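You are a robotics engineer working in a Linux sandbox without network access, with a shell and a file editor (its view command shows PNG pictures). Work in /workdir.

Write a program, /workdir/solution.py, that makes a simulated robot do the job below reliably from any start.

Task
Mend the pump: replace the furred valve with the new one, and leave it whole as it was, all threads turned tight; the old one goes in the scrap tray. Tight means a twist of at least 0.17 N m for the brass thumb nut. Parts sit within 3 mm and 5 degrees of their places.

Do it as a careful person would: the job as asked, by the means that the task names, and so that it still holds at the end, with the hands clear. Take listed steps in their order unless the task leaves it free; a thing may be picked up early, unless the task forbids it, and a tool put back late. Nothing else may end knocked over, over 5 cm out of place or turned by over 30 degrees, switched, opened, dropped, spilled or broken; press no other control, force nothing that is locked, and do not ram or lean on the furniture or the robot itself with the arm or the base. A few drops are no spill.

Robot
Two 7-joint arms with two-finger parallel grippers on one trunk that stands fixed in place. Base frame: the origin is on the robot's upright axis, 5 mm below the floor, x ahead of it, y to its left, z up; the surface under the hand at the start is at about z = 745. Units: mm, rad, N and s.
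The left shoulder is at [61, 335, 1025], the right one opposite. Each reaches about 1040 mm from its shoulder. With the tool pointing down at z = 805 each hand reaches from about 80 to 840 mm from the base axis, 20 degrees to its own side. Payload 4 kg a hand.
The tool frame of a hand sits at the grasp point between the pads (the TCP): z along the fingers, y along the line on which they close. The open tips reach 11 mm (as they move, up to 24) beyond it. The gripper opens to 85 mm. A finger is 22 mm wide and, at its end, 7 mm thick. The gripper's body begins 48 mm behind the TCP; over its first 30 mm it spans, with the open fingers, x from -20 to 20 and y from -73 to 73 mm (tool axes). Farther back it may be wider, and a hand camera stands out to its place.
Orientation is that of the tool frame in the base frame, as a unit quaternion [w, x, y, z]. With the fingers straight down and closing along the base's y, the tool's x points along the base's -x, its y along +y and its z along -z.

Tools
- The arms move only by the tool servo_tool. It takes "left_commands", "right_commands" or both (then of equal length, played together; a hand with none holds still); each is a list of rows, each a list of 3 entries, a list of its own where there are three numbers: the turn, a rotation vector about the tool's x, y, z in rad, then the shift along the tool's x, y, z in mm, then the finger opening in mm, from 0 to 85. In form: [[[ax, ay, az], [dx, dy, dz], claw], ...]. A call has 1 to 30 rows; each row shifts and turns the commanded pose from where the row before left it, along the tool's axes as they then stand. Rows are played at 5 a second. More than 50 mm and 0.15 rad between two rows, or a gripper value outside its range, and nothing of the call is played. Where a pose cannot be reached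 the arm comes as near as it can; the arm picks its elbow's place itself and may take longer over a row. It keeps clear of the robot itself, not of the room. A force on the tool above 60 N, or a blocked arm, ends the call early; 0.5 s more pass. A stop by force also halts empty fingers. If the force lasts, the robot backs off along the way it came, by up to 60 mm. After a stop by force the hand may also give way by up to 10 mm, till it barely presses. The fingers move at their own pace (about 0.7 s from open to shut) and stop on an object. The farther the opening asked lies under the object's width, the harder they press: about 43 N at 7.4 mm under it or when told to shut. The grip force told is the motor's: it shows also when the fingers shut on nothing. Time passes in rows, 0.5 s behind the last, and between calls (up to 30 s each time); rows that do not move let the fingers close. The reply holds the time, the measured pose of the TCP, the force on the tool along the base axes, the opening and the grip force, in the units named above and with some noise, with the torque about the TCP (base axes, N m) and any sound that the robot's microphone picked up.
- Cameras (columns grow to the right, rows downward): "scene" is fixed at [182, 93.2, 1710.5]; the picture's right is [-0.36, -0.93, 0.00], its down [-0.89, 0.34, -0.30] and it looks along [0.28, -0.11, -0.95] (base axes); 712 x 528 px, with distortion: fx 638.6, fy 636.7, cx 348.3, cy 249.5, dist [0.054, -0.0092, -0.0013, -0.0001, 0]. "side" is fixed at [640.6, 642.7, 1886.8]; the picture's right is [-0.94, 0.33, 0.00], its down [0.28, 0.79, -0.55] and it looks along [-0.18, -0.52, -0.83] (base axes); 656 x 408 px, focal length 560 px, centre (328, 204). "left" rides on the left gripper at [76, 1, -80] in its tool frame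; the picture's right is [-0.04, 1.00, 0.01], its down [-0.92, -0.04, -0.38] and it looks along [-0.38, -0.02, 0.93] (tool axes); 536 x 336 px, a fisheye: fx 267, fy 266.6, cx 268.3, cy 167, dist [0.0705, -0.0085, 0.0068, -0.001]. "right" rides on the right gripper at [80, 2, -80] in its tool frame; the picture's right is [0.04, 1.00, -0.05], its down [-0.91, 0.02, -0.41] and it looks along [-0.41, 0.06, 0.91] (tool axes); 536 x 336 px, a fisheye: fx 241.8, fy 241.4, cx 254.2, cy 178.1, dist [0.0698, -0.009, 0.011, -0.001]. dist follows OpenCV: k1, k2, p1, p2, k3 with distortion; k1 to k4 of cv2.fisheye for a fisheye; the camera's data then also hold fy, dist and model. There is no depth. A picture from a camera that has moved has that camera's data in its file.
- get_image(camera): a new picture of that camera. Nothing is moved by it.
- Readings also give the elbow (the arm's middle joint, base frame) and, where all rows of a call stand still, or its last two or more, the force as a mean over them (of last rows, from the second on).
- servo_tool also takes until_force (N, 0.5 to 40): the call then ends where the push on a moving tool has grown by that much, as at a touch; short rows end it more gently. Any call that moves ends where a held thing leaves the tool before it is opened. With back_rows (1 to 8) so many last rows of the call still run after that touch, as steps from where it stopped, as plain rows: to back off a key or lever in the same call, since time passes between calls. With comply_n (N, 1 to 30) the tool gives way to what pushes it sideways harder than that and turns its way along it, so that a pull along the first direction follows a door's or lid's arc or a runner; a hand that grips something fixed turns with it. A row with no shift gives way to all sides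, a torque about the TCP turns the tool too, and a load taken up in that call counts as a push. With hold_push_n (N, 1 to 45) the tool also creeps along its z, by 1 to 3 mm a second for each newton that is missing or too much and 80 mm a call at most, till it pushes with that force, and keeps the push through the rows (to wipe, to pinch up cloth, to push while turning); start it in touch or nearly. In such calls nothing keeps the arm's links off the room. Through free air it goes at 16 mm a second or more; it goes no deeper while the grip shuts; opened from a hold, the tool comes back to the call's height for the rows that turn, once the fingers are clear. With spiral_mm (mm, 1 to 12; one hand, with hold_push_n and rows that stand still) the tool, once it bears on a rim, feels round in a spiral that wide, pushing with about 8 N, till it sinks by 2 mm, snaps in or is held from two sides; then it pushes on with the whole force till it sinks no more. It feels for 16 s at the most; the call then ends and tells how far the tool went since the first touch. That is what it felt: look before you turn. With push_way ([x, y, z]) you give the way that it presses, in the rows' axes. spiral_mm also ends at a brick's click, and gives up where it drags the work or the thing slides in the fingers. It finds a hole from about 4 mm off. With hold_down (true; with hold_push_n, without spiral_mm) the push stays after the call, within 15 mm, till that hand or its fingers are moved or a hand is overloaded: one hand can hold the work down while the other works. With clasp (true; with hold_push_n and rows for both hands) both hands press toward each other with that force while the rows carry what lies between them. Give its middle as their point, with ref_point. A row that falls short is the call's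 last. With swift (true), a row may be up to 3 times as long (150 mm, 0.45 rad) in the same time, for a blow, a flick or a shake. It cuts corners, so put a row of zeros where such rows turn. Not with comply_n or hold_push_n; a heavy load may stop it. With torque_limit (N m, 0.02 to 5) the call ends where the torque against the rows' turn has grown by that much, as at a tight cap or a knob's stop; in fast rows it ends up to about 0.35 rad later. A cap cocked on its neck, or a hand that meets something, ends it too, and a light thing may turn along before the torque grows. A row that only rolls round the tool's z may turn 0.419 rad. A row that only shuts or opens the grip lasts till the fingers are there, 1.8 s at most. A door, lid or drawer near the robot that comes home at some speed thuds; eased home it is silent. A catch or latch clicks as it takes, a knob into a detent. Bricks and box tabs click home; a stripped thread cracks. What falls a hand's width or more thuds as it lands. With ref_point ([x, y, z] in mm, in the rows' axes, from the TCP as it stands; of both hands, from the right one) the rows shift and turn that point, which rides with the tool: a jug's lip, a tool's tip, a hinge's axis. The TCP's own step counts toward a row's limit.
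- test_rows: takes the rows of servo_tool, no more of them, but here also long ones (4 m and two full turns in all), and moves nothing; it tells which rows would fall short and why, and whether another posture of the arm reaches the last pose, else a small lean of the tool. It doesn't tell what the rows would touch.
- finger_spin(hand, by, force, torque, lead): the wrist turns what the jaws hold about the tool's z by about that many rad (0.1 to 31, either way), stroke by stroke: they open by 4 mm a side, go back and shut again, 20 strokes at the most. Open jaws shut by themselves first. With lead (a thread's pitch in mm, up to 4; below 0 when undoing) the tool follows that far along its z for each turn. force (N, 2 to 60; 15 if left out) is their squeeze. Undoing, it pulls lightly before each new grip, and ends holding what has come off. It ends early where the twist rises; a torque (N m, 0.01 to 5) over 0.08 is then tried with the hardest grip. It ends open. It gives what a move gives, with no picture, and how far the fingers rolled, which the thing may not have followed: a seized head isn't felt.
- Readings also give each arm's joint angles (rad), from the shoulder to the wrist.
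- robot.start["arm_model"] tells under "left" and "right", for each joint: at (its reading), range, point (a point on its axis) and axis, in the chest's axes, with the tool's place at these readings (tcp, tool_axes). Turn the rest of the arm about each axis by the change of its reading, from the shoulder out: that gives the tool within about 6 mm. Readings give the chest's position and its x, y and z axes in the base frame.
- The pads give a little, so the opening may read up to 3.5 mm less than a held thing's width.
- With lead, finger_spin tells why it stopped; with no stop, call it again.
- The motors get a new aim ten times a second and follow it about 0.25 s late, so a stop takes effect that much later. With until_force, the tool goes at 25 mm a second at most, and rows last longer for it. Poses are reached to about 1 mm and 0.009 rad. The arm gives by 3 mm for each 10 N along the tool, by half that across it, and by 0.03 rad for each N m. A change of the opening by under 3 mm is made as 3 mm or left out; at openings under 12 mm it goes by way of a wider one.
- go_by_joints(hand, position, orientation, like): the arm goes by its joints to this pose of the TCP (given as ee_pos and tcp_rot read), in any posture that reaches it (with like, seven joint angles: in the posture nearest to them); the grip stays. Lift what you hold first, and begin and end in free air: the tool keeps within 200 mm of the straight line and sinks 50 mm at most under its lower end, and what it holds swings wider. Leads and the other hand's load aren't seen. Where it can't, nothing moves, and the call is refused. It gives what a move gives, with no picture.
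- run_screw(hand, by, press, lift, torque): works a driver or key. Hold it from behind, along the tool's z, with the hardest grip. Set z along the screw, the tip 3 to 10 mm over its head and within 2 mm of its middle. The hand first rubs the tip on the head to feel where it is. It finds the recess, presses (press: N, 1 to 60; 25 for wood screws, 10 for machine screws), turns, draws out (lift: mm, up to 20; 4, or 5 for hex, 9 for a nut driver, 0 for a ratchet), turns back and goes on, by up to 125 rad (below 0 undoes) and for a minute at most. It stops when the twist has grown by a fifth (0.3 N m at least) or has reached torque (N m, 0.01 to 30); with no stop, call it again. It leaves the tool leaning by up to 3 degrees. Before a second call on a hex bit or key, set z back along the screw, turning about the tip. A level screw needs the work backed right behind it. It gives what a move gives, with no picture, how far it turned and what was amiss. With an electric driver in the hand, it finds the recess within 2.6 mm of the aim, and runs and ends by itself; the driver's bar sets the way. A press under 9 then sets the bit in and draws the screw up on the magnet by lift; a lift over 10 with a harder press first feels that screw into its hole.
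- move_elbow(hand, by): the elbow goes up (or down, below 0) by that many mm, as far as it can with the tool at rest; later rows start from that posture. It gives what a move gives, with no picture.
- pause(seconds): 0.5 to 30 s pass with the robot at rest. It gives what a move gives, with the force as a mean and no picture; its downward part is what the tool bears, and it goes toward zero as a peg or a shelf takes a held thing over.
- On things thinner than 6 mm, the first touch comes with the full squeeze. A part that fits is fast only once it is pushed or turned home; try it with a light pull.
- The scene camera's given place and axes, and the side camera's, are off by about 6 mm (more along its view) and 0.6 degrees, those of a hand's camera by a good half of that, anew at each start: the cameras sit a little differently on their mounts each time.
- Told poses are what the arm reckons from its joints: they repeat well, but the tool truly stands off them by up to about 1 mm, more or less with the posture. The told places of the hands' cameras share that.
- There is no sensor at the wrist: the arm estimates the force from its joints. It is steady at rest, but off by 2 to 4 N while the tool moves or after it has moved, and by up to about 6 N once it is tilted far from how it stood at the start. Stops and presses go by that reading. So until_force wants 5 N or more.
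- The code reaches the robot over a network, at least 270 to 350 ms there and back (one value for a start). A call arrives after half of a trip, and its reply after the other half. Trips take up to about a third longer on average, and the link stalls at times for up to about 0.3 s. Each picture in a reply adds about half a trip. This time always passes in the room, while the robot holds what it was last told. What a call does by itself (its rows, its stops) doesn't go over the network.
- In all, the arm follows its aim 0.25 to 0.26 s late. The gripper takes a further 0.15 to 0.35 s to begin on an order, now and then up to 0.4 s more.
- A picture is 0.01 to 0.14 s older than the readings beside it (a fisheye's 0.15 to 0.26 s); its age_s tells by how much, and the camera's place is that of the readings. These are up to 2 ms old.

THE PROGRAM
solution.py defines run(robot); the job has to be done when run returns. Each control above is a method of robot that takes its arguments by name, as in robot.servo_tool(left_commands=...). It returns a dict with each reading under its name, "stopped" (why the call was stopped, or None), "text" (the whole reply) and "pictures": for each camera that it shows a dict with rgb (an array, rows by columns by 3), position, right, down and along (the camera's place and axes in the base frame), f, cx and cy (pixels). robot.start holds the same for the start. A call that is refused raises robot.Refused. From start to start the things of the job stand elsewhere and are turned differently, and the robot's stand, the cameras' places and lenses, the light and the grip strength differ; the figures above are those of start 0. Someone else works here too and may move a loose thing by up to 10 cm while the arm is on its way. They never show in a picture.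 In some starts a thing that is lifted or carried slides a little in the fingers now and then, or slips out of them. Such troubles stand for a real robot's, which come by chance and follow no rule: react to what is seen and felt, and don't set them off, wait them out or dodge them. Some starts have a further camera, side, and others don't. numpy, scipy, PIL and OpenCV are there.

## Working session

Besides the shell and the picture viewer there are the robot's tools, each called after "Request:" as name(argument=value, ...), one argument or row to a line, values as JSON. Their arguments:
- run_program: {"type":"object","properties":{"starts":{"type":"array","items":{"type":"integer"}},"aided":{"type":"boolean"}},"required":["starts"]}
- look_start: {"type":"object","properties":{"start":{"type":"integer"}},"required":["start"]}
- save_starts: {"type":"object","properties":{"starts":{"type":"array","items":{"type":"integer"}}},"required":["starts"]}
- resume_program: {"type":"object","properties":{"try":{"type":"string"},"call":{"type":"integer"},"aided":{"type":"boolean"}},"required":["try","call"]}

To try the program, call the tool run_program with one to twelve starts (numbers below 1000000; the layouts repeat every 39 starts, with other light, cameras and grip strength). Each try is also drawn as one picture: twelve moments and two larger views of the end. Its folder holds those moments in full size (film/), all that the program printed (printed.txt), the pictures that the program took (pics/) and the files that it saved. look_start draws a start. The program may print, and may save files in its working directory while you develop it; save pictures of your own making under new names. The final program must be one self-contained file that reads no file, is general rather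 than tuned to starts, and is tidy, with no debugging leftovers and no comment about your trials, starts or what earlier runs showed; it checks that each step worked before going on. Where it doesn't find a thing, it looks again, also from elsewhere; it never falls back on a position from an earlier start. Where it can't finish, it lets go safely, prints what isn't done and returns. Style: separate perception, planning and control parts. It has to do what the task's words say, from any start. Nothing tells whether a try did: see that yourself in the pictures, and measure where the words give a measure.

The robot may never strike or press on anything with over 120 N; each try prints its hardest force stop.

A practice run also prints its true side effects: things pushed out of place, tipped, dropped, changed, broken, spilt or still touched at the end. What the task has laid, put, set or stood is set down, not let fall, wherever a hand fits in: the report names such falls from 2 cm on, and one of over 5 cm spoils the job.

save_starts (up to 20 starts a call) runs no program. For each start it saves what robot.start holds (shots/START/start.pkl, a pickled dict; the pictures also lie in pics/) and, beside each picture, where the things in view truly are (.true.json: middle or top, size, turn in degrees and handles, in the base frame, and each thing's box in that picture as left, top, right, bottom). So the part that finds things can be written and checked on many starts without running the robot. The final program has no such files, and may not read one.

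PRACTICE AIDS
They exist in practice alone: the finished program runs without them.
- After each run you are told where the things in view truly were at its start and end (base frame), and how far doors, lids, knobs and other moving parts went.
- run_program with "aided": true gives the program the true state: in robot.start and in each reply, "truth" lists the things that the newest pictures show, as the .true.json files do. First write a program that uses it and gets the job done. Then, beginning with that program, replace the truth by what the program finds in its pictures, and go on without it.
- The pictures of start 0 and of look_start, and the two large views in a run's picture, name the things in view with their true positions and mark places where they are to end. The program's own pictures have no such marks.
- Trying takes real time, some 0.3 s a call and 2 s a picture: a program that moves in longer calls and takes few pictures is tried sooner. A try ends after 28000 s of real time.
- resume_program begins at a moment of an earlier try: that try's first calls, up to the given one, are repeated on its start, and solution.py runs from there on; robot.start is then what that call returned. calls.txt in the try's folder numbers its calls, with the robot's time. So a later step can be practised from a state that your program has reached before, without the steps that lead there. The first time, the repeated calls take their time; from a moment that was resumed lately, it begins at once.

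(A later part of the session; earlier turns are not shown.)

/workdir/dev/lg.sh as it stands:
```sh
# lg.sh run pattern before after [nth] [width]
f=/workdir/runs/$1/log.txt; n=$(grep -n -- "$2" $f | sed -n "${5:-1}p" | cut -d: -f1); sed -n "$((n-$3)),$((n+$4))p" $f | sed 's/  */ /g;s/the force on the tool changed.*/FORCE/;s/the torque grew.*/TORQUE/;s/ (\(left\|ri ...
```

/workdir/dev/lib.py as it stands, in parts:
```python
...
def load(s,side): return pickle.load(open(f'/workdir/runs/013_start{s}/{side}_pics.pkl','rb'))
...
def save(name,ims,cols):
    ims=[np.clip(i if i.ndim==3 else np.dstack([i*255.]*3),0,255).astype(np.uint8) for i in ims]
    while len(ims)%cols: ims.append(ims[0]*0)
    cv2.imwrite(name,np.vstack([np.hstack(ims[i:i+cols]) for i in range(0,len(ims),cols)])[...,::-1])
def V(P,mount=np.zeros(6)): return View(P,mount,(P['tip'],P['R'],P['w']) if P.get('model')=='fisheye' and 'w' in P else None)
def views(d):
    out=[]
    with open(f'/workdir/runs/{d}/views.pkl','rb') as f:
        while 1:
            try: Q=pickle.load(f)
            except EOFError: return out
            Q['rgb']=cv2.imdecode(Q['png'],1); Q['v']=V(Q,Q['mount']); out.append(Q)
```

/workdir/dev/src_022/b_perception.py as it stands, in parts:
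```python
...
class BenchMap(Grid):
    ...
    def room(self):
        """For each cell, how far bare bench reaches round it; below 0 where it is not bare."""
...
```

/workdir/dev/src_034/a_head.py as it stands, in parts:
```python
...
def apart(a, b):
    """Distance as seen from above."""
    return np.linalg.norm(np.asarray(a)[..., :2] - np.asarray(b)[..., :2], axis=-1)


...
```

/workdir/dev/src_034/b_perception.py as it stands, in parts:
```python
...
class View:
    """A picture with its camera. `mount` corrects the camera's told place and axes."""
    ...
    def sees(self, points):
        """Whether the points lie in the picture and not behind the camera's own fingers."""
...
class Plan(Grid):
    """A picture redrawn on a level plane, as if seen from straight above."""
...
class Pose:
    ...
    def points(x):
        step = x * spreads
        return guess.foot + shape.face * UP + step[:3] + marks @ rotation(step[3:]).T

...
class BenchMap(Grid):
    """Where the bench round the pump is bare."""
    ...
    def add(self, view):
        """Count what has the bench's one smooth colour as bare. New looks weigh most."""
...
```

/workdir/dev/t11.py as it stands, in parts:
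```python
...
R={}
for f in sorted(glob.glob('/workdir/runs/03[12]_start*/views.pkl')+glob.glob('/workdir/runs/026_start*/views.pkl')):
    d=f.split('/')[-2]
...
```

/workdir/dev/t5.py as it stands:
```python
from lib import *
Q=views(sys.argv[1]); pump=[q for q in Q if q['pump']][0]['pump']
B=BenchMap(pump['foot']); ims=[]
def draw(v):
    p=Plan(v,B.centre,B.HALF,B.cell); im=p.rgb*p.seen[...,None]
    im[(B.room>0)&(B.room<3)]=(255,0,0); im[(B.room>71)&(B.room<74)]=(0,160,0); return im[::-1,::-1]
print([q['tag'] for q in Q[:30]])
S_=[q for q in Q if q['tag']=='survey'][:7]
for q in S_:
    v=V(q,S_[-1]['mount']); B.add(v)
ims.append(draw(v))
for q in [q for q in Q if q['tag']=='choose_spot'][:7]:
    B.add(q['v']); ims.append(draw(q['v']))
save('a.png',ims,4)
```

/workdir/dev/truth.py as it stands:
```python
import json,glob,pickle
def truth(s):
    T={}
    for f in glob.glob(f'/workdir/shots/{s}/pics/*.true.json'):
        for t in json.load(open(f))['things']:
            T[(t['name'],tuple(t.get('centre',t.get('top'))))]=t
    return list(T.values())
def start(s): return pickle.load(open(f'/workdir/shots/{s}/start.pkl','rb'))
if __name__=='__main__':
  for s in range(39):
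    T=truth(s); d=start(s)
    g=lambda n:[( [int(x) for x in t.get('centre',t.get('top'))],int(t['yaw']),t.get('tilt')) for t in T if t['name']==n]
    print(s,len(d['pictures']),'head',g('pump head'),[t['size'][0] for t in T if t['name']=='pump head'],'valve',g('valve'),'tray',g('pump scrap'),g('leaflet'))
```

```bash
cd /workdir && grep -n "! " runs/035_start19526/log.txt | cut -c1-170 | head -20; sh dev/lg.sh 035_start19526 "slipped out" 14 90 1 190
```

```text
467: 214  591.6   ! start_thread Trouble('the thumb nut slipped out of the fingers')
739: 312  789.2       ! seize Trouble('the fingers missed the thumb nut')
740: 312  789.2      ! roll_over Trouble('the fingers missed the thumb nut')
741: 312  789.2     ! stand_up Trouble('the fingers missed the thumb nut')
742: 312  789.2    ! locate Trouble('the fingers missed the thumb nut')
743: 312  789.2   ! fetch Trouble('the fingers missed the thumb nut')
934: 367  902.1    ! locate Trouble('the thumb nut is not to be seen')
935: 367  902.1   ! fetch Trouble('the thumb nut is not to be seen')
1141: 433 1042.1    ! locate Trouble('the thumb nut is not to be seen')
1142: 433 1042.1   ! fetch Trouble('the thumb nut is not to be seen')
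1329: 485 1167.0    ! locate Trouble('the thumb nut is not to be seen')
1330: 485 1167.0   ! fetch Trouble('the thumb nut is not to be seen')
1522: 541 1298.8    ! locate Trouble('the thumb nut is not to be seen')
1523: 541 1298.8   ! fetch Trouble('the thumb nut is not to be seen')
1715: 597 1430.0    ! locate Trouble('the thumb nut is not to be seen')
1716: 597 1430.0   ! fetch Trouble('the thumb nut is not to be seen')
1913: 656 1562.2    ! locate Trouble('the thumb nut is not to be seen')
1914: 656 1562.2   ! fetch Trouble('the thumb nut is not to be seen')
2109: 714 1717.4    ! locate Trouble('the thumb nut is not to be seen')
2110: 714 1717.4   ! fetch Trouble('the thumb nut is not to be seen')
 207 578.6 > pick_up thumb nut 5.11 0.00
 207 578.6 > reach_for thumb nut 5.11 0.00
 208 583.4 . l 16 [550.5 97.9 789.7] y-68 l0.2 F [ 0.5 -1.4 0.4] T 0.3 w 36.8 g 0.1
 209 583.4 PIC 40 pick_up []
 209 583.4 fit thumb nut 1 rays d [-0. 0.3 -0. ] dyaw 0.0 [Pose([550.4 97.8 733.2] yaw 292.6 tilt 0.0 s0.00) 0.00]
 209 583.4 > seize thumb nut
 210 585.4 . l 3 [550.3 97.7 754.9] y-68 l0.2 F [-0.7 -0.6 0.5] T 0.17 w 36.8 g 0.0
 210 585.4 > approach [550.4 97.8 735.1]
 211 587.1 . l 4 [550.3 98.3 735. ] y-68 l0.2 F [-0.6 -2.1 0.3] T 0.17 w 36.8 g 0.1
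 211 587.1 < approach False
 212 588.7 . l 1 [550.3 98. 735.4] y-68 l0.2 F [-0.5 -2. 0.8] T 0.25 w 22.5 g 41.0
 213 590.0 . l 2 [550.5 98. 740. ] y-68 l0.3 F [-1.4 -1.1 -1.8] T 0.04 w 22.5 g 40.7
 213 590.0 > start_thread 0
 214 591.6 . l 13 [550.5 97.6 855.5] y-68 l0.3 F [-1. -1.1 -1.8] T 0.05 w 0.0 g 32.6 stopped in row 5: the held thing left the tool; the commanded pose is now the measured one
 214 591.6 ! start_thread Trouble('the thumb nut slipped out of the fingers')
 214 591.6 > fetch thumb nut [504.6 -11.3 848.1]
 214 591.6 > locate thumb nut
 215 593.8 . l 4 [550.7 97.7 894.2] y-68 l0.0 F [-1.2 -2.1 -0.2] T 0.08 w 85.3 g 0.0 heard: thud, thud
 216 593.8 PIC 41 search []
 216 593.8 > candidates thumb nut View
 216 593.8 > unexplained thumb nut View [Pose([376.5 104.6 733.2] yaw 0.0 tilt 0.0 s0.74) Pose([339.5 -70.4 733.2] yaw 0.0 tilt 0.0 s0.61) Pose([436.5 50.6 733.2] yaw 0.0 tilt 0.0 s0.36)]
 216 593.8 < unexplained [Pose([436.5 50.6 733.2] yaw 0.0 tilt 0.0 s0.36)]
 216 593.8 < candidates [Pose([436.5 50.6 733.2] yaw 0.0 tilt 0.0 s0.36)]
 216 593.8 > measure thumb nut Pose([436.5 50.6 733.2] yaw 0.0 tilt 0.0 s0.36)
 217 596.2 . l 3 [477.8 67.1 894.5] y-68 l0.2 F [ 1.3 -0.5 0.7] T 0.14 w 85.3 g 0.0
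 218 596.2 PIC 42 measure []
 219 598.2 . l 3 [551.1 97.8 953.9] y-71 l0.2 F [-0.8 -1.3 -1.1] T 0.15 w 85.3 g 0.1
 220 598.2 PIC 43 search []
 220 598.2 > candidates thumb nut View
 220 598.2 > unexplained thumb nut View [Pose([376.3 103.9 733.2] yaw 0.0 tilt 0.0 s0.71) Pose([339.3 -71.1 733.2] yaw 0.0 tilt 0.0 s0.64) Pose([496.3 39.9 733.2] yaw 0.0 tilt 0.0 s0.44)]
 220 598.2 < unexplained [Pose([496.3 39.9 733.2] yaw 0.0 tilt 0.0 s0.44)]
 220 598.2 < candidates [Pose([496.3 39.9 733.2] yaw 0.0 tilt 0.0 s0.44)]
 220 598.2 > measure thumb nut Pose([496.3 39.9 733.2] yaw 0.0 tilt 0.0 s0.44)
 221 601.9 . l 9 [530.4 10. 893.7] y-131 l0.1 F [-0.7 0.8 0.5] T 0.11 w 85.3 g 0.0
 222 601.9 PIC 44 measure []
 223 604.3 . l 5 [550.1 97.2 954.5] y-161 l0.2 F [ 0.8 -1.4 -0.5] T 0.09 w 85.3 g 0.0
 224 604.3 PIC 45 search []
 224 604.3 > candidates thumb nut View
 224 604.3 > unexplained thumb nut View [Pose([376.3 105. 733.2] yaw 0.0 tilt 0.0 s0.53)]
 224 604.3 < unexplained []
 224 604.3 < candidates []
 225 608.7 . l 13 [551.3 97.6 954.1] y110 l0.2 F [-0.3 -2. -0.8] T 0.07 w 85.3 g 0.0
 226 608.7 PIC 46 search []
 226 608.7 > candidates thumb nut View
 226 608.7 > unexplained thumb nut View [Pose([339.9 -69.8 733.2] yaw 0.0 tilt 0.0 s0.67) Pose([375.9 104.2 733.2] yaw 0.0 tilt 0.0 s0.62) Pose([414.5 -42.9 834.5] yaw 0.0 tilt 0.0 s0.39) Po
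 226 608.7 < unexplained []
 226 608.7 < candidates []
 227 613.2 . l 13 [551.1 97.4 954.6] y20 l0.1 F [-0.5 -1. -0.6] T 0.03 w 85.3 g 0.0
 228 613.2 PIC 47 search []
 228 613.2 > candidates thumb nut View
 228 613.2 > unexplained thumb nut View []
 228 613.2 < unexplained []
 228 613.2 < candidates []
 229 615.6 . l 3 [567.5 186.4 953.8] y30 l0.2 F [-0.3 -1.6 -1. ] T 0.21 w 85.3 g 0.1
 230 615.6 PIC 48 search []
 230 615.6 > candidates thumb nut View
 230 615.6 > unexplained thumb nut View []
 230 615.6 < unexplained []
 230 615.6 < candidates []
 231 619.9 . l 13 [568.9 186.8 954. ] y119 l0.2 F [-0.8 -0.3 -1.3] T 0.15 w 85.3 g 0.2
 232 619.9 PIC 49 search []
 232 619.9 > candidates thumb nut View
 232 619.9 > unexplained thumb nut View [Pose([376. 105.1 733.2] yaw 0.0 tilt 0.0 s0.64) Pose([804. 356.1 733.2] yaw 0.0 tilt 0.0 s0.35) Pose([423.5 -11.9 834.5] yaw 0.0 tilt 0.0 s0.45) Pose
 232 619.9 < unexplained []
 232 619.9 < candidates []
 233 624.4 . l 13 [568.6 186.8 953.5] y-151 l0.1 F [-0.5 -1. -1. ] T 0.21 w 85.3 g 0.0
 234 624.4 PIC 50 search []
 234 624.4 > candidates thumb nut View
 234 624.4 > unexplained thumb nut View []
 234 624.4 < unexplained []
 234 624.4 < candidates []
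 235 628.8 . l 13 [568. 187.1 954.2] y-61 l0.1 F [-0.4 -1.2 -0.8] T 0.16 w 85.3 g 0.1
 236 628.8 PIC 51 search []
 236 628.8 > candidates thumb nut View
 236 628.8 > unexplained thumb nut View [Pose([376.3 104.4 733.2] yaw 0.0 tilt 0.0 s0.66)]
 236 628.8 < unexplained []
 236 628.8 < candidates []
 237 632.4 . l 7 [678. -4.5 953.8] y-74 l3.6 F [ 0.6 -1.4 -1.3] T 0.2 w 85.3 g 0.1
 238 632.4 PIC 52 search []
 238 632.4 > candidates thumb nut View
 238 632.4 > unexplained thumb nut View []
 238 632.4 < unexplained []
 238 632.4 < candidates []
 239 636.8 . l 13 [678.4 -3.8 954.7] y-164 l3.8 F [ 0.2 -2.4 -1.1] T 0.12 w 85.3 g 0.0
 240 636.8 PIC 53 search []
 240 636.8 > candidates thumb nut View
 240 636.8 > unexplained thumb nut View []
 240 636.8 < unexplained []
 240 636.8 < candidates []
 241 641.5 . l 13 [678. -3.4 953.6] y107 l3.5 F [ 0. -1.1 -0.5] T 0.04 w 85.3 g 0.0
 242 641.5 PIC 54 search []
 242 641.5 > candidates thumb nut View
 242 641.5 > unexplained thumb nut View []
 242 641.5 < unexplained []
 242 641.5 < candidates []
 243 646.0 . l 13 [678. -4.2 954.4] y17 l3.5 F [-0.2 -0.3 -0.7] T 0.06 w 85.3 g 0.0
 244 646.0 PIC 55 search []
 244 646.0 > candidates thumb nut View
 244 646.0 > unexplained thumb nut View []
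 244 646.0 < unexplained []
 244 646.0 < candidates []
 245 650.4 . l 11 [347.2 184.8 954.8] y19 l0.1 F [ 0.3 -1.9 -0.2] T 0.08 w 85.3 g 0.0
 246 651.7 . l 2 [347.8 185. 955. ] y19 l0.1 F [-0.5 -1.9 -0.2] T 0.13 w 85.3 g 0.0
 247 651.7 PIC 56 search []
 247 651.7 > candidates thumb nut View
```

```bash
cd /workdir && sh dev/lg.sh 035_start19526 "fingers missed" 40 8 1 220
```

```text
 297 743.7 > unexplained thumb nut View [Pose([376. 105.1 733.2] yaw -166.0 tilt 0.0 s0.56) Pose([375.8 105.5 733.2] yaw -167.8 tilt 0.0 s0.66)]
 297 743.7 < unexplained []
 297 743.7 > unexplained thumb nut View [Pose([343.5 -70.2 733.2] yaw -99.3 tilt 0.0 s0.55)]
 297 743.7 < unexplained []
 297 743.7 > unexplained thumb nut View [Pose([ 503.4 -126.4 733.2] yaw -164.0 tilt 0.0 s0.76)]
 297 743.7 < unexplained [Pose([ 503.4 -126.4 733.2] yaw -164.0 tilt 0.0 s0.76)]
 297 743.7 > unexplained thumb nut View [Pose([ 718.7 -244.9 733.2] yaw 137.2 tilt 0.0 s0.52)]
 297 743.7 < unexplained []
 297 743.7 > unexplained thumb nut View []
 297 743.7 < unexplained []
 297 743.7 > unexplained thumb nut View [Pose([340.3 -70.4 733.2] yaw 144.9 tilt 0.0 s0.55) Pose([339.9 -70.8 733.2] yaw 146.0 tilt 0.0 s0.66)]
 297 743.7 < unexplained []
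 297 743.7 > unexplained thumb nut View [Pose([340.1 -70.8 733.2] yaw 173.5 tilt 0.0 s0.64) Pose([340.1 -71.2 733.2] yaw 173.9 tilt 0.0 s0.73)]
 297 743.7 < unexplained []
 297 743.7 > unexplained thumb nut View [Pose([340.6 -70.6 733.2] yaw -150.0 tilt 0.0 s0.55) Pose([340.7 -70.9 733.2] yaw -152.5 tilt 0.0 s0.60) Pose([ 235.4 -148.3 733.2] yaw 165.6 tilt 0.0 s0.53) Pose([340.9 -71.1 733.
 297 743.7 < unexplained [Pose([ 235.4 -148.3 733.2] yaw 165.6 tilt 0.0 s0.53)]
 297 743.7 > unexplained thumb nut View [Pose([ 355.2 -372.8 733.2] yaw 174.4 tilt 0.0 s0.57)]
 297 743.7 < unexplained [Pose([ 355.2 -372.8 733.2] yaw 174.4 tilt 0.0 s0.57)]
 298 763.2 . l 10 [478.8 -60. 893.4] y110 l0.1 F [-1.1 -1.1 -0.8] T 0.19 w 85.3 g 0.0
 299 763.2 PIC 80 toppled_pose []
 300 768.5 . l 19 [ 429.6 580.4 1038.9] y110 l0.4 F [-0.3 -2.6 -1.2] T 0.22 w 85.3 g 0.2
 301 771.4 . r 10 [ 372.6 -305.4 892.7] y74 l0.4 F [-0.7 0.9 0.5] T -0.11 w 85.3 g 0.0
 302 772.7 . r 2 [ 372.9 -305.4 893.2] y74 l0.2 F [-0.2 0.6 0.2] T -0.07 w 85.3 g 0.0
 303 772.7 PIC 81 toppled_pose []
 303 772.7 < toppled_pose Pose([ 357.4 -372.7 733.2] yaw 177.3 tilt 0.0 s0.55)
 303 772.7 > roll_over thumb nut Pose([ 357.4 -372.7 733.2] yaw 177.3 tilt 0.0 s0.55) [-0. 3.1]
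 303 772.7 > choose_spot thumb nut
 304 775.9 . r 7 [ 573.8 -215.4 892.4] y119 l0.5 F [ 0.7 -0.3 -0.8] T -0.04 w 85.3 g 0.0
 305 777.2 . r 2 [ 573.5 -215.4 893. ] y119 l0.4 F [ 0.5 -0.3 -0.6] T -0.09 w 85.3 g 0.1
 306 777.2 PIC 82 choose_spot []
 306 777.2 > reach_for thumb nut -3.19 0.00
 307 782.0 . r 15 [ 355.9 -372.9 787.7] y177 l0.3 F [ 0. -0.4 -0.1] T 0.03 w 36.8 g 0.0
 307 782.0 > seize thumb nut
 308 783.3 . r 2 [ 356.9 -373.2 763.3] y177 l0.2 F [ 0.3 -0.2 0.3] T -0.12 w 36.8 g 0.2
 308 783.3 > approach [ 357.4 -372.7 733.2]
 309 785.5 . r 7 [ 356.8 -372.7 744.6] y177 l0.2 F [ 0.5 -0.1 2. ] T -0.19 w 36.8 g 0.0 stopped in row 7: FORCE
 310 786.9 . r 3 [ 357.4 -372.3 744.6] y177 l0.1 F [ 0.1 -0.3 0.6] T -0.25 w 36.8 g 0.0 stopped in row 2: FORCE
 310 786.9 < approach True
 311 787.9 . r 1 [ 356.6 -372.4 745.9] y177 l0.2 F [-0.4 0. -0.8] T -0.28 w 36.8 g 0.1
 312 789.2 . r 2 [ 356.9 -372.5 752.2] y177 l0.2 F [-0.5 -0.7 -1.1] T -0.2 w 36.8 g 0.0
 312 789.2 ! seize Trouble('the fingers missed the thumb nut')
 312 789.2 ! roll_over Trouble('the fingers missed the thumb nut')
 312 789.2 ! stand_up Trouble('the fingers missed the thumb nut')
 312 789.2 ! locate Trouble('the fingers missed the thumb nut')
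 312 789.2 ! fetch Trouble('the fingers missed the thumb nut')
 312 789.2 > fetch thumb nut [504.9 -10.5 847.7]
 312 789.2 > locate thumb nut
 313 792.3 . r 7 [ 356.2 -372.4 894.1] y177 l0.3 F [ 0.8 0.8 -0.6] T -0.05 w 85.3 g 0.1
 314 792.3 PIC 83 search []
```

```bash
cd /workdir/dev && cat lib.py && python3 t5.py 035_start19520; sed -n '/^class BenchMap/,/^def /p' ../src/b_perception.py
```

```text
import glob,pickle,sys,time
for f in sorted(glob.glob('/workdir/src/[a-d]_*.py')): exec(compile(open(f).read(),f,'exec'))
np.set_printoptions(precision=2, suppress=True, linewidth=200)
from truth import truth,start
S=[13,20,36,19,28,7,8,21,3,6,24,30]
def load(s,side): return pickle.load(open(f'/workdir/runs/013_start{s}/{side}_pics.pkl','rb'))
def things(T,n): return [t for t in (T['truth'] if isinstance(T,dict) else T) if t['name']==n]
def circ(N):
    N=np.array(N); return np.linalg.solve(np.c_[2*N[:,:2],np.ones(3)],(N[:,:2]**2).sum(1))[:2]
def save(name,ims,cols):
    ims=[np.clip(i if i.ndim==3 else np.dstack([i*255.]*3),0,255).astype(np.uint8) for i in ims]
    while len(ims)%cols: ims.append(ims[0]*0)
    cv2.imwrite(name,np.vstack([np.hstack(ims[i:i+cols]) for i in range(0,len(ims),cols)])[...,::-1])
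def V(P,mount=np.zeros(6)): return View(P,mount,(P['tip'],P['R'],P['w']) if P.get('model')=='fisheye' and 'w' in P else None)
def views(d):
    out=[]
    with open(f'/workdir/runs/{d}/views.pkl','rb') as f:
        while 1:
            try: Q=pickle.load(f)
            except EOFError: return out
            Q['rgb']=cv2.imdecode(Q['png'],1); Q['v']=V(Q,Q['mount']); out.append(Q)
['sight_pump', 'survey', 'survey', 'survey', 'survey', 'survey', 'survey', 'survey', 'survey', 'survey', 'survey', 'survey', 'survey', 'survey', 'survey', 'choose_spot', 'choose_spot', 'choose_spot', 'choose_spot', 'search', 'search', 'measure', 'measure', 'search', 'search', 'measure', 'measure', 'pick_up', 'check_hold', 'measure']
class BenchMap(Grid):
    """Where the bench round the pump is bare."""

    HALF = 400.0
    MARGIN = 7.0    # by about this much it keeps off the edges of things

    def __init__(self, pump_foot):
        super().__init__(pump_foot, self.HALF, 2.0)
        self.centre = pump_foot
        self.looks = np.zeros(self.points.shape[:2])
        self.bare_looks = np.zeros_like(self.looks)
        self.room = np.zeros_like(self.looks)       # how far bare bench reaches round each cell
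        self.outline = np.zeros_like(self.looks)    # the bare bench with the small things on it

    def add(self, view):
        """Count what has the bench's one smooth colour as bare. New looks weigh most."""
        plan = Plan(view, self.centre, self.HALF, self.cell)
        seen = ndimage.binary_erosion(plan.seen, iterations=5)
        seen &= apart(plan.points, view.position) < 1.5 * (view.position[2] - self.centre[2])
        seen &= ~behind_pump(view, plan.points, self.centre)
        logs = np.log(plan.blur(plan.rgb, 2.4) + 15)
        light, colour = logs[..., 1], logs[..., ::2] - logs[..., 1:2]
        slope = (np.hypot(*np.gradient(light, self.cell))
                 + 2 * np.hypot(*np.gradient(colour, self.cell, axis=(0, 1))).max(-1))
        smooth = ndimage.binary_opening(slope < 0.014, iterations=2)
        bench = largest_patch(smooth & seen & (light > math.log(75)))
        if not bench.any():
            return
        like = np.linalg.norm(colour - np.median(colour[bench], 0), axis=-1) < 0.12
        like &= abs(light - np.median(light[bench])) < 0.5
        labels = ndimage.label(smooth)[0]
        votes = np.bincount(labels.ravel(), (seen * (like - 0.6)).ravel())
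        bare = smooth & (votes > 20)[labels]
        self.looks[seen] = 0.6 * self.looks[seen] + 1
        self.bare_looks[seen] = 0.6 * self.bare_looks[seen] + bare[seen]
        self.update()

    def update(self):
        bare = self.bare_looks > 0.62 * self.looks
        labels = ndimage.label(~bare, np.ones((3, 3)))[0]
        bare |= (np.bincount(labels.ravel()) < 40)[labels]
        bare = largest_patch(ndimage.binary_opening(bare, iterations=3))
        inside, outside = (ndimage.distance_transform_edt(mask) for mask in (bare, ~bare))
        self.room = self.cell * (inside - outside)
        self.outline = self.cell * ndimage.distance_transform_edt(self.room > -100) > 90
```

View /workdir/dev/a.png

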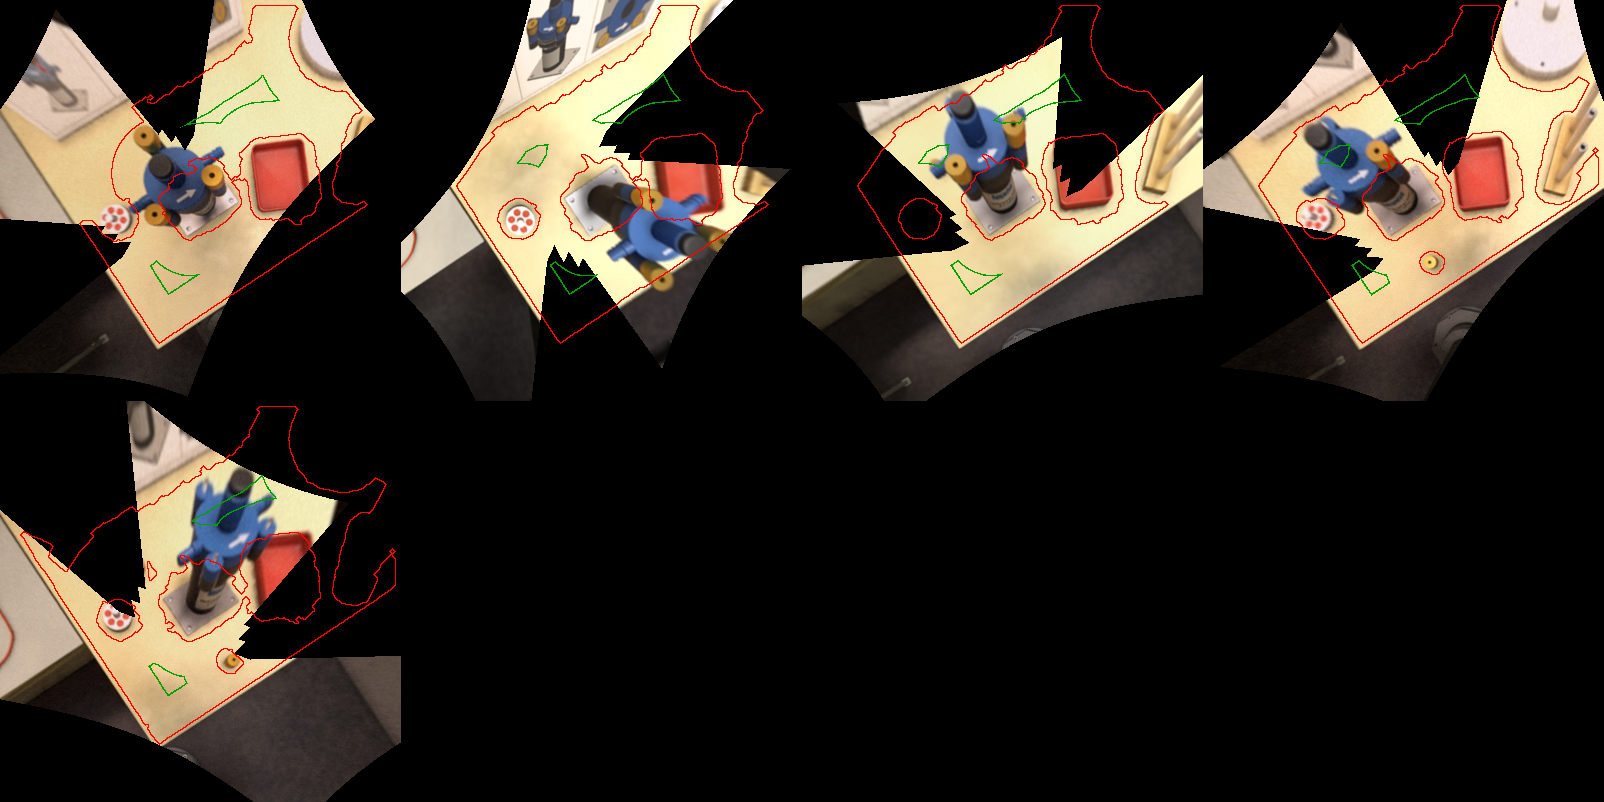

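```bash
cd /workdir && sed -n 1,175p src/b_perception.py; cat runs/034_start19520/pics/169_right.json
```

```text
# ---------------------------------------------------------------------------
# Perception
# ---------------------------------------------------------------------------

RAY_SPREAD = 0.3
MOUNT_SPREAD = np.array([3.5] * 3 + [0.007] * 3)


class View:
    """A picture with its camera. `mount` corrects the camera's told place and axes."""

    def __init__(self, picture, mount=(0.0,) * 6, fingers=None):
        self.rgb = picture['rgb'].astype(np.float32)
        self.told_position = np.array(picture['position'], float)
        self.told_axes = np.column_stack([picture[k] for k in ('right', 'down', 'along')])
        self.focal = np.array([picture['f'], picture.get('fy', picture['f'])])
        self.centre = np.array([picture['cx'], picture['cy']]) - 0.5
        self.dist = np.array(picture.get('dist', np.zeros(5)), float)
        self.fisheye = picture.get('model') == 'fisheye'
        self.fingers = fingers      # tip, axes and opening of the hand that bears the camera
        self.remount(mount)

    def remount(self, mount):
        self.position = self.told_position + self.told_axes @ mount[:3]
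        self.axes = self.told_axes @ rotation(mount[3:])

    def project(self, points):
        x, y, z = np.moveaxis((points - self.position) @ self.axes, -1, 0)
        k = self.dist
        if self.fisheye:
            r = np.hypot(x, y) + 1e-9
            angle = np.arctan2(r, np.maximum(z, 0))
            gain = angle * np.polyval([*k[::-1], 1], angle ** 2) / r
            u, v = x * gain, y * gain
        else:
            x, y = x / np.maximum(z, 1), y / np.maximum(z, 1)
            x, y = np.clip(x, -2, 2), np.clip(y, -2, 2)
            r2 = np.minimum(x * x + y * y, 1.0)
            gain = np.polyval([k[4], k[1], k[0], 1], r2)
            u = x * gain + 2 * k[2] * x * y + k[3] * (r2 + 2 * x * x)
            v = y * gain + 2 * k[3] * x * y + k[2] * (r2 + 2 * y * y)
        return np.stack([u, v], -1) * self.focal + self.centre

    def sees(self, points):
        """Whether the points lie in the picture and not behind the camera's own fingers."""
        pixels = self.project(points)
        seen = np.all((pixels > 1) & (pixels < np.array(self.rgb.shape[1::-1]) - 2), -1)
        if self.fingers:
            tip, axes, opening = self.fingers
            eye, rays = (self.position - tip) @ axes, (points - self.position) @ axes
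            for side in (12.0, 0.0, -12.0):
                share = (side - eye[0]) / np.minimum(rays[..., 0], -1e-6)
                out = abs(eye[1] + share * rays[..., 1]) - opening / 2
                back = -(eye[2] + share * rays[..., 2])
                seen &= ~((share < 1) & (back > -1) & (out > -1) & (out < 14 + 1.2 * back))
        return seen

    def slide(self, point, z):
        """The point that is seen in the same direction, at another height."""
        ray = point - self.position
        return self.position + ray * (z - self.position[2]) / ray[..., 2:]


class Grid:
    """Square cells on a level plane."""

    def __init__(self, centre, half, cell):
        self.cell = cell
        steps = np.arange(-int(half / cell), int(half / cell) + 1) * cell
        x, y = np.meshgrid(steps, steps, indexing='ij')
        self.points = centre + np.stack([x, y, np.zeros_like(x)], -1)

    def blur(self, layer, sigma):
        return cv2.GaussianBlur(np.float32(layer), (0, 0), sigma / self.cell)

    def shifted(self, layer, offset):
        """For each cell, the layer's value at that offset from it."""
        move = np.float32([[1, 0, -offset[1] / self.cell], [0, 1, -offset[0] / self.cell]])
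        return cv2.warpAffine(np.float32(layer), move, layer.shape[1::-1])

    def gather(self, layer, offsets):
        return np.array([self.shifted(layer, offset) for offset in offsets])

    def value(self, layer, points):
        index = (np.atleast_2d(points) - self.points[0, 0])[:, :2] / self.cell
        return ndimage.map_coordinates(np.float32(layer), index.T, order=1, mode='nearest')

    def peaks(self, score, least, spacing):
        """Indices of the local maxima, best first."""
        size = 2 * int(spacing / self.cell) + 1
        top = (score >= least) & (score == ndimage.maximum_filter(score, size))
        return sorted(map(tuple, np.argwhere(top)), key=lambda index: -score[index])


class Plan(Grid):
    """A picture redrawn on a level plane, as if seen from straight above."""

    def __init__(self, view, centre, half, cell):
        super().__init__(centre, half, cell)
        pixels = np.float32(view.project(self.points))
        self.rgb = np.maximum(cv2.remap(view.rgb, pixels, None, cv2.INTER_CUBIC), 0)
        self.seen = view.sees(self.points)

    def excess(self, more, less):
        """By what share one colour channel exceeds another."""
        a, b = self.rgb[..., 'rgb'.index(more)], self.rgb[..., 'rgb'.index(less)]
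        return (a - b) / (a + b + 20)


class Ray:
    """The line of sight to a numbered point. It follows when its view is remounted."""

    def __init__(self, view, index, point):
        self.view, self.index = view, index
        direction = (point - view.position) @ view.axes
        self.direction = direction / np.linalg.norm(direction)

    def miss(self, point):
        return np.cross(self.view.axes @ self.direction, point - self.view.position)


@dataclass(eq=False)
class Pose:
    foot: np.ndarray        # the middle of the thing's underside
    yaw: float
    tilt: float = 0.0
    score: float = 0.0      # how clearly it was seen


def best_turns(plan, score_at, yaws, least, spacing, height):
    """Sightings where score_at(yaw), a layer, is best over place and yaw."""
    best = np.full(plan.seen.shape, -np.inf, np.float32)
    best_yaw = np.zeros_like(best)
    for yaw in yaws:
        score = score_at(yaw)
        best_yaw[score > best] = yaw
        best = np.maximum(best, score)
    return [Pose(plan.points[i] - height * UP, float(best_yaw[i]), score=float(best[i]))
            for i in plan.peaks(best, least, spacing)]


def mark_score(plan, shape):
    """Near 1 where a cell is the middle of one of the shape's marks."""
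    tone = plan.blur(shape.tone(plan.rgb), 0.7)
    face = plan.gather(tone, np.vstack([ring * heading(around(12)) for ring in shape.rings]))
    low = np.sort(face, 0)[1]
    score = (low - plan.blur(tone, 0.3 * shape.mark_radius)) / (abs(face.mean(0)) + 15)
    return np.clip(np.minimum(score, low / 25), 0, 1) * plan.seen


def brass_disc_score(plan, radius):
    """High where a cell is the middle of a disc of brass, which may glare white."""
    rgb, ways = plan.blur(plan.rgb, 0.7), radius * heading(around(12))
    face = np.median(plan.gather(rgb, 0.65 * ways[::3]), 0)
    steps = [np.linalg.norm(plan.gather(rgb, far * ways) - face, axis=-1) for far in (1.05, 1.25)]
    rim = np.sort(np.maximum(*steps), 0)[2] / (0.075 * np.linalg.norm(face, axis=-1) + 15)
    colour = np.maximum(brass_tone(face), face[..., 1] - 160) / 60
    return ndimage.maximum_filter(np.minimum(rim, colour), 3)


def find_pump(view, centre, half):
    """Sightings of the closed pump: a blue plate with two barbs and three brass nuts."""
    plate = Plan(view, centre + PLATE_HEIGHT * UP, half, 2.0)
    tops = Plan(view, centre + (PLATE_HEIGHT + NUT.face) * UP, half, 2.0)
    blue = plate.blur(np.clip((plate.excess('b', 'r') - 0.02) / 0.08, 0, 1), 2.5)
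    disc = plate.gather(blue, 0.8 * BODY_RADIUS * heading(around(16))).mean(0)
    brass = tops.blur(np.clip(brass_tone(tops.rgb) / 45, 0, 1), 4.0)
    holes = tops.blur(ndimage.maximum_filter(mark_score(tops, NUT_ON_STUD), 3), 2.0)
    nut = brass * (0.5 + np.minimum(2 * holes, 0.5))

    def score_at(yaw):
        barbs = plate.gather(blue, 0.8 * BARB_REACH * heading(yaw + np.radians([90, -90])))
        gaps = plate.gather(blue, 0.8 * BARB_REACH * heading(yaw + np.radians([45, -45, 180])))
        nuts = tops.gather(nut, LUGS @ rotation(yaw * UP).T)
        return disc * barbs.mean(0) * (1 - gaps.mean(0)) * nuts.mean(0)
{"position": [422.2, 82.1, 1009.6], "right": [0.4066, 0.9135, -0.0104], "down": [0.8226, -0.3611, 0.4393], "along": [0.3977, -0.1871, -0.8982], "f": 264.4, "cx": 269.2, "cy": 163.9, "fy": 264.0, "dist": [0.0551, 0.01, 0.0102, -0.0013], "model": "fisheye", "age_s": 0.209}
```

```bash
cd /workdir/dev && cat > y1.py <<'E'
from lib import *
import json
d='/workdir/runs/034_start19520/pics/'
def pic(n):
    P=json.load(open(d+n+'.json')); P['rgb']=cv2.imread(d+n+'.png')[...,::-1]; return P
Q=views('035_start19520')
rel={}
for side in ('left','right'):
    P=pic('000_'+side)
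    q=[q for q in Q if abs(q['f']-P['f'])<0.2][-1]
    A=np.column_stack([q[k] for k in('right','down','along')])
    rel[side]=(q['R'].T@A,(np.array(q['position'])-q['tip'])@q['R'],q['mount'])
def view(n):
    P=pic(n); r,o,m=rel[n[4:]]
    R=np.column_stack([P[k] for k in('right','down','along')])@r.T
    return View(P,m,(np.array(P['position'])-R@o,R,85))
pump=[q for q in Q if q['pump']][0]['pump']
B=BenchMap(pump['foot']); ims=[]
def draw(v):
    p=Plan(v,B.centre,B.HALF,B.cell); im=p.rgb*p.seen[...,None]
    im[(B.room>0)&(B.room<3)]=(255,0,0); im[(B.room>71)&(B.room<74)]=(0,160,0); return im[::-1,::-1]
if __name__=='__main__':
  for n in (6,9,11,14,16,19,21): v=view('%03d_right'%n); B.add(v)
  ims.append(draw(v))
  for n in ('060_left','099_left','139_right','169_right','171_right','236_right','243_right','271_right','273_right'):
    v=view(n); B.add(v); ims.append(draw(v))
  save('a.png',ims,4)
E
python3 y1.py
```

```text
(no output)
```

View /workdir/dev/a.png

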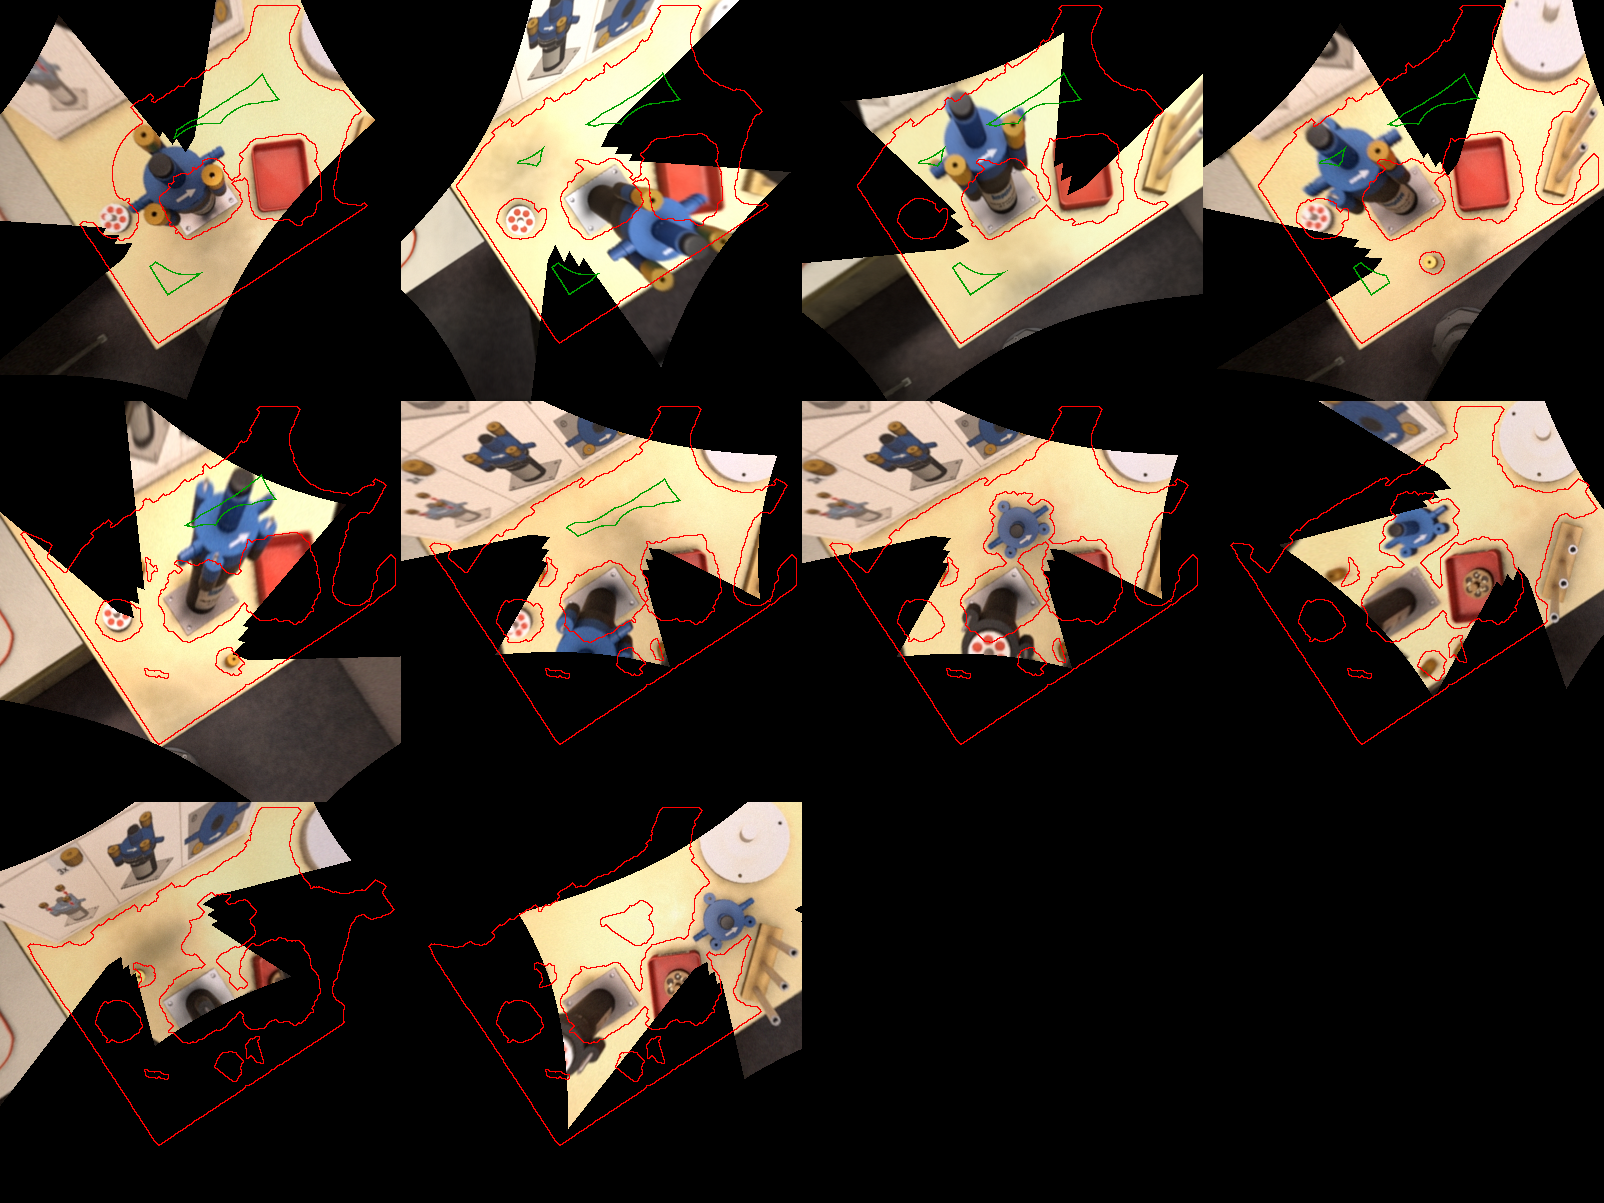

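```bash
cd /workdir/dev && cat > y2.py <<'E'
from lib import *
import os
crops=[]
for d in sorted(glob.glob('/workdir/runs/03[12]_start*')+glob.glob('/workdir/runs/02[56]_start*')):
    if not os.path.exists(d+'/views.pkl'): continue
    Q=views(os.path.basename(d)); pump=[q for q in Q if q['pump']][0]['pump']
    B=BenchMap(pump['foot']); S_=[q for q in Q if q['tag']=='survey'][:7]
    vs=[V(q,S_[-1]['mount']) for q in S_]+[q['v'] for q in Q if q['tag']=='choose_spot'][:5]
    seen=[]
    for i,v in enumerate(vs):
        B.add(v)
        if i<6: continue
        L,n=ndimage.label(B.room<=0,np.ones((3,3)))
        for k in range(1,n+1):
            m=L==k; r=-B.room[m].min(); c=B.points[m].mean(0)
            if r<20 and not any(apart(c,s)<12 for s in seen):
                seen.append(c)
                vv=[u for u in vs[:i+1] if u.sees(c)] or [v]
                p=Plan(vv[-1],B.centre,B.HALF,B.cell); im=p.rgb*p.seen[...,None]; im[(B.room>0)&(B.room<3)]=(255,0,0)
                a,b=np.argwhere(m).mean(0).astype(int); im=np.pad(im,((25,25),(25,25),(0,0)))[a:a+50,b:b+50]
                im=cv2.resize(im,None,fx=2,fy=2).clip(0,255).astype(np.uint8); cv2.putText(im,'%.0f %s'%(r,d.split('start')[1]),(2,12),0,0.4,(0,0,255))
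                crops.append((r,im))
crops.sort(key=lambda c:c[0]); print(len(crops)); save('a.png',[c[1] for c in crops[:120]],15)
E
time python3 y2.py
```

```text
105
real	1m1.906s
user	1m0.547s
sys	0m2.408s
```

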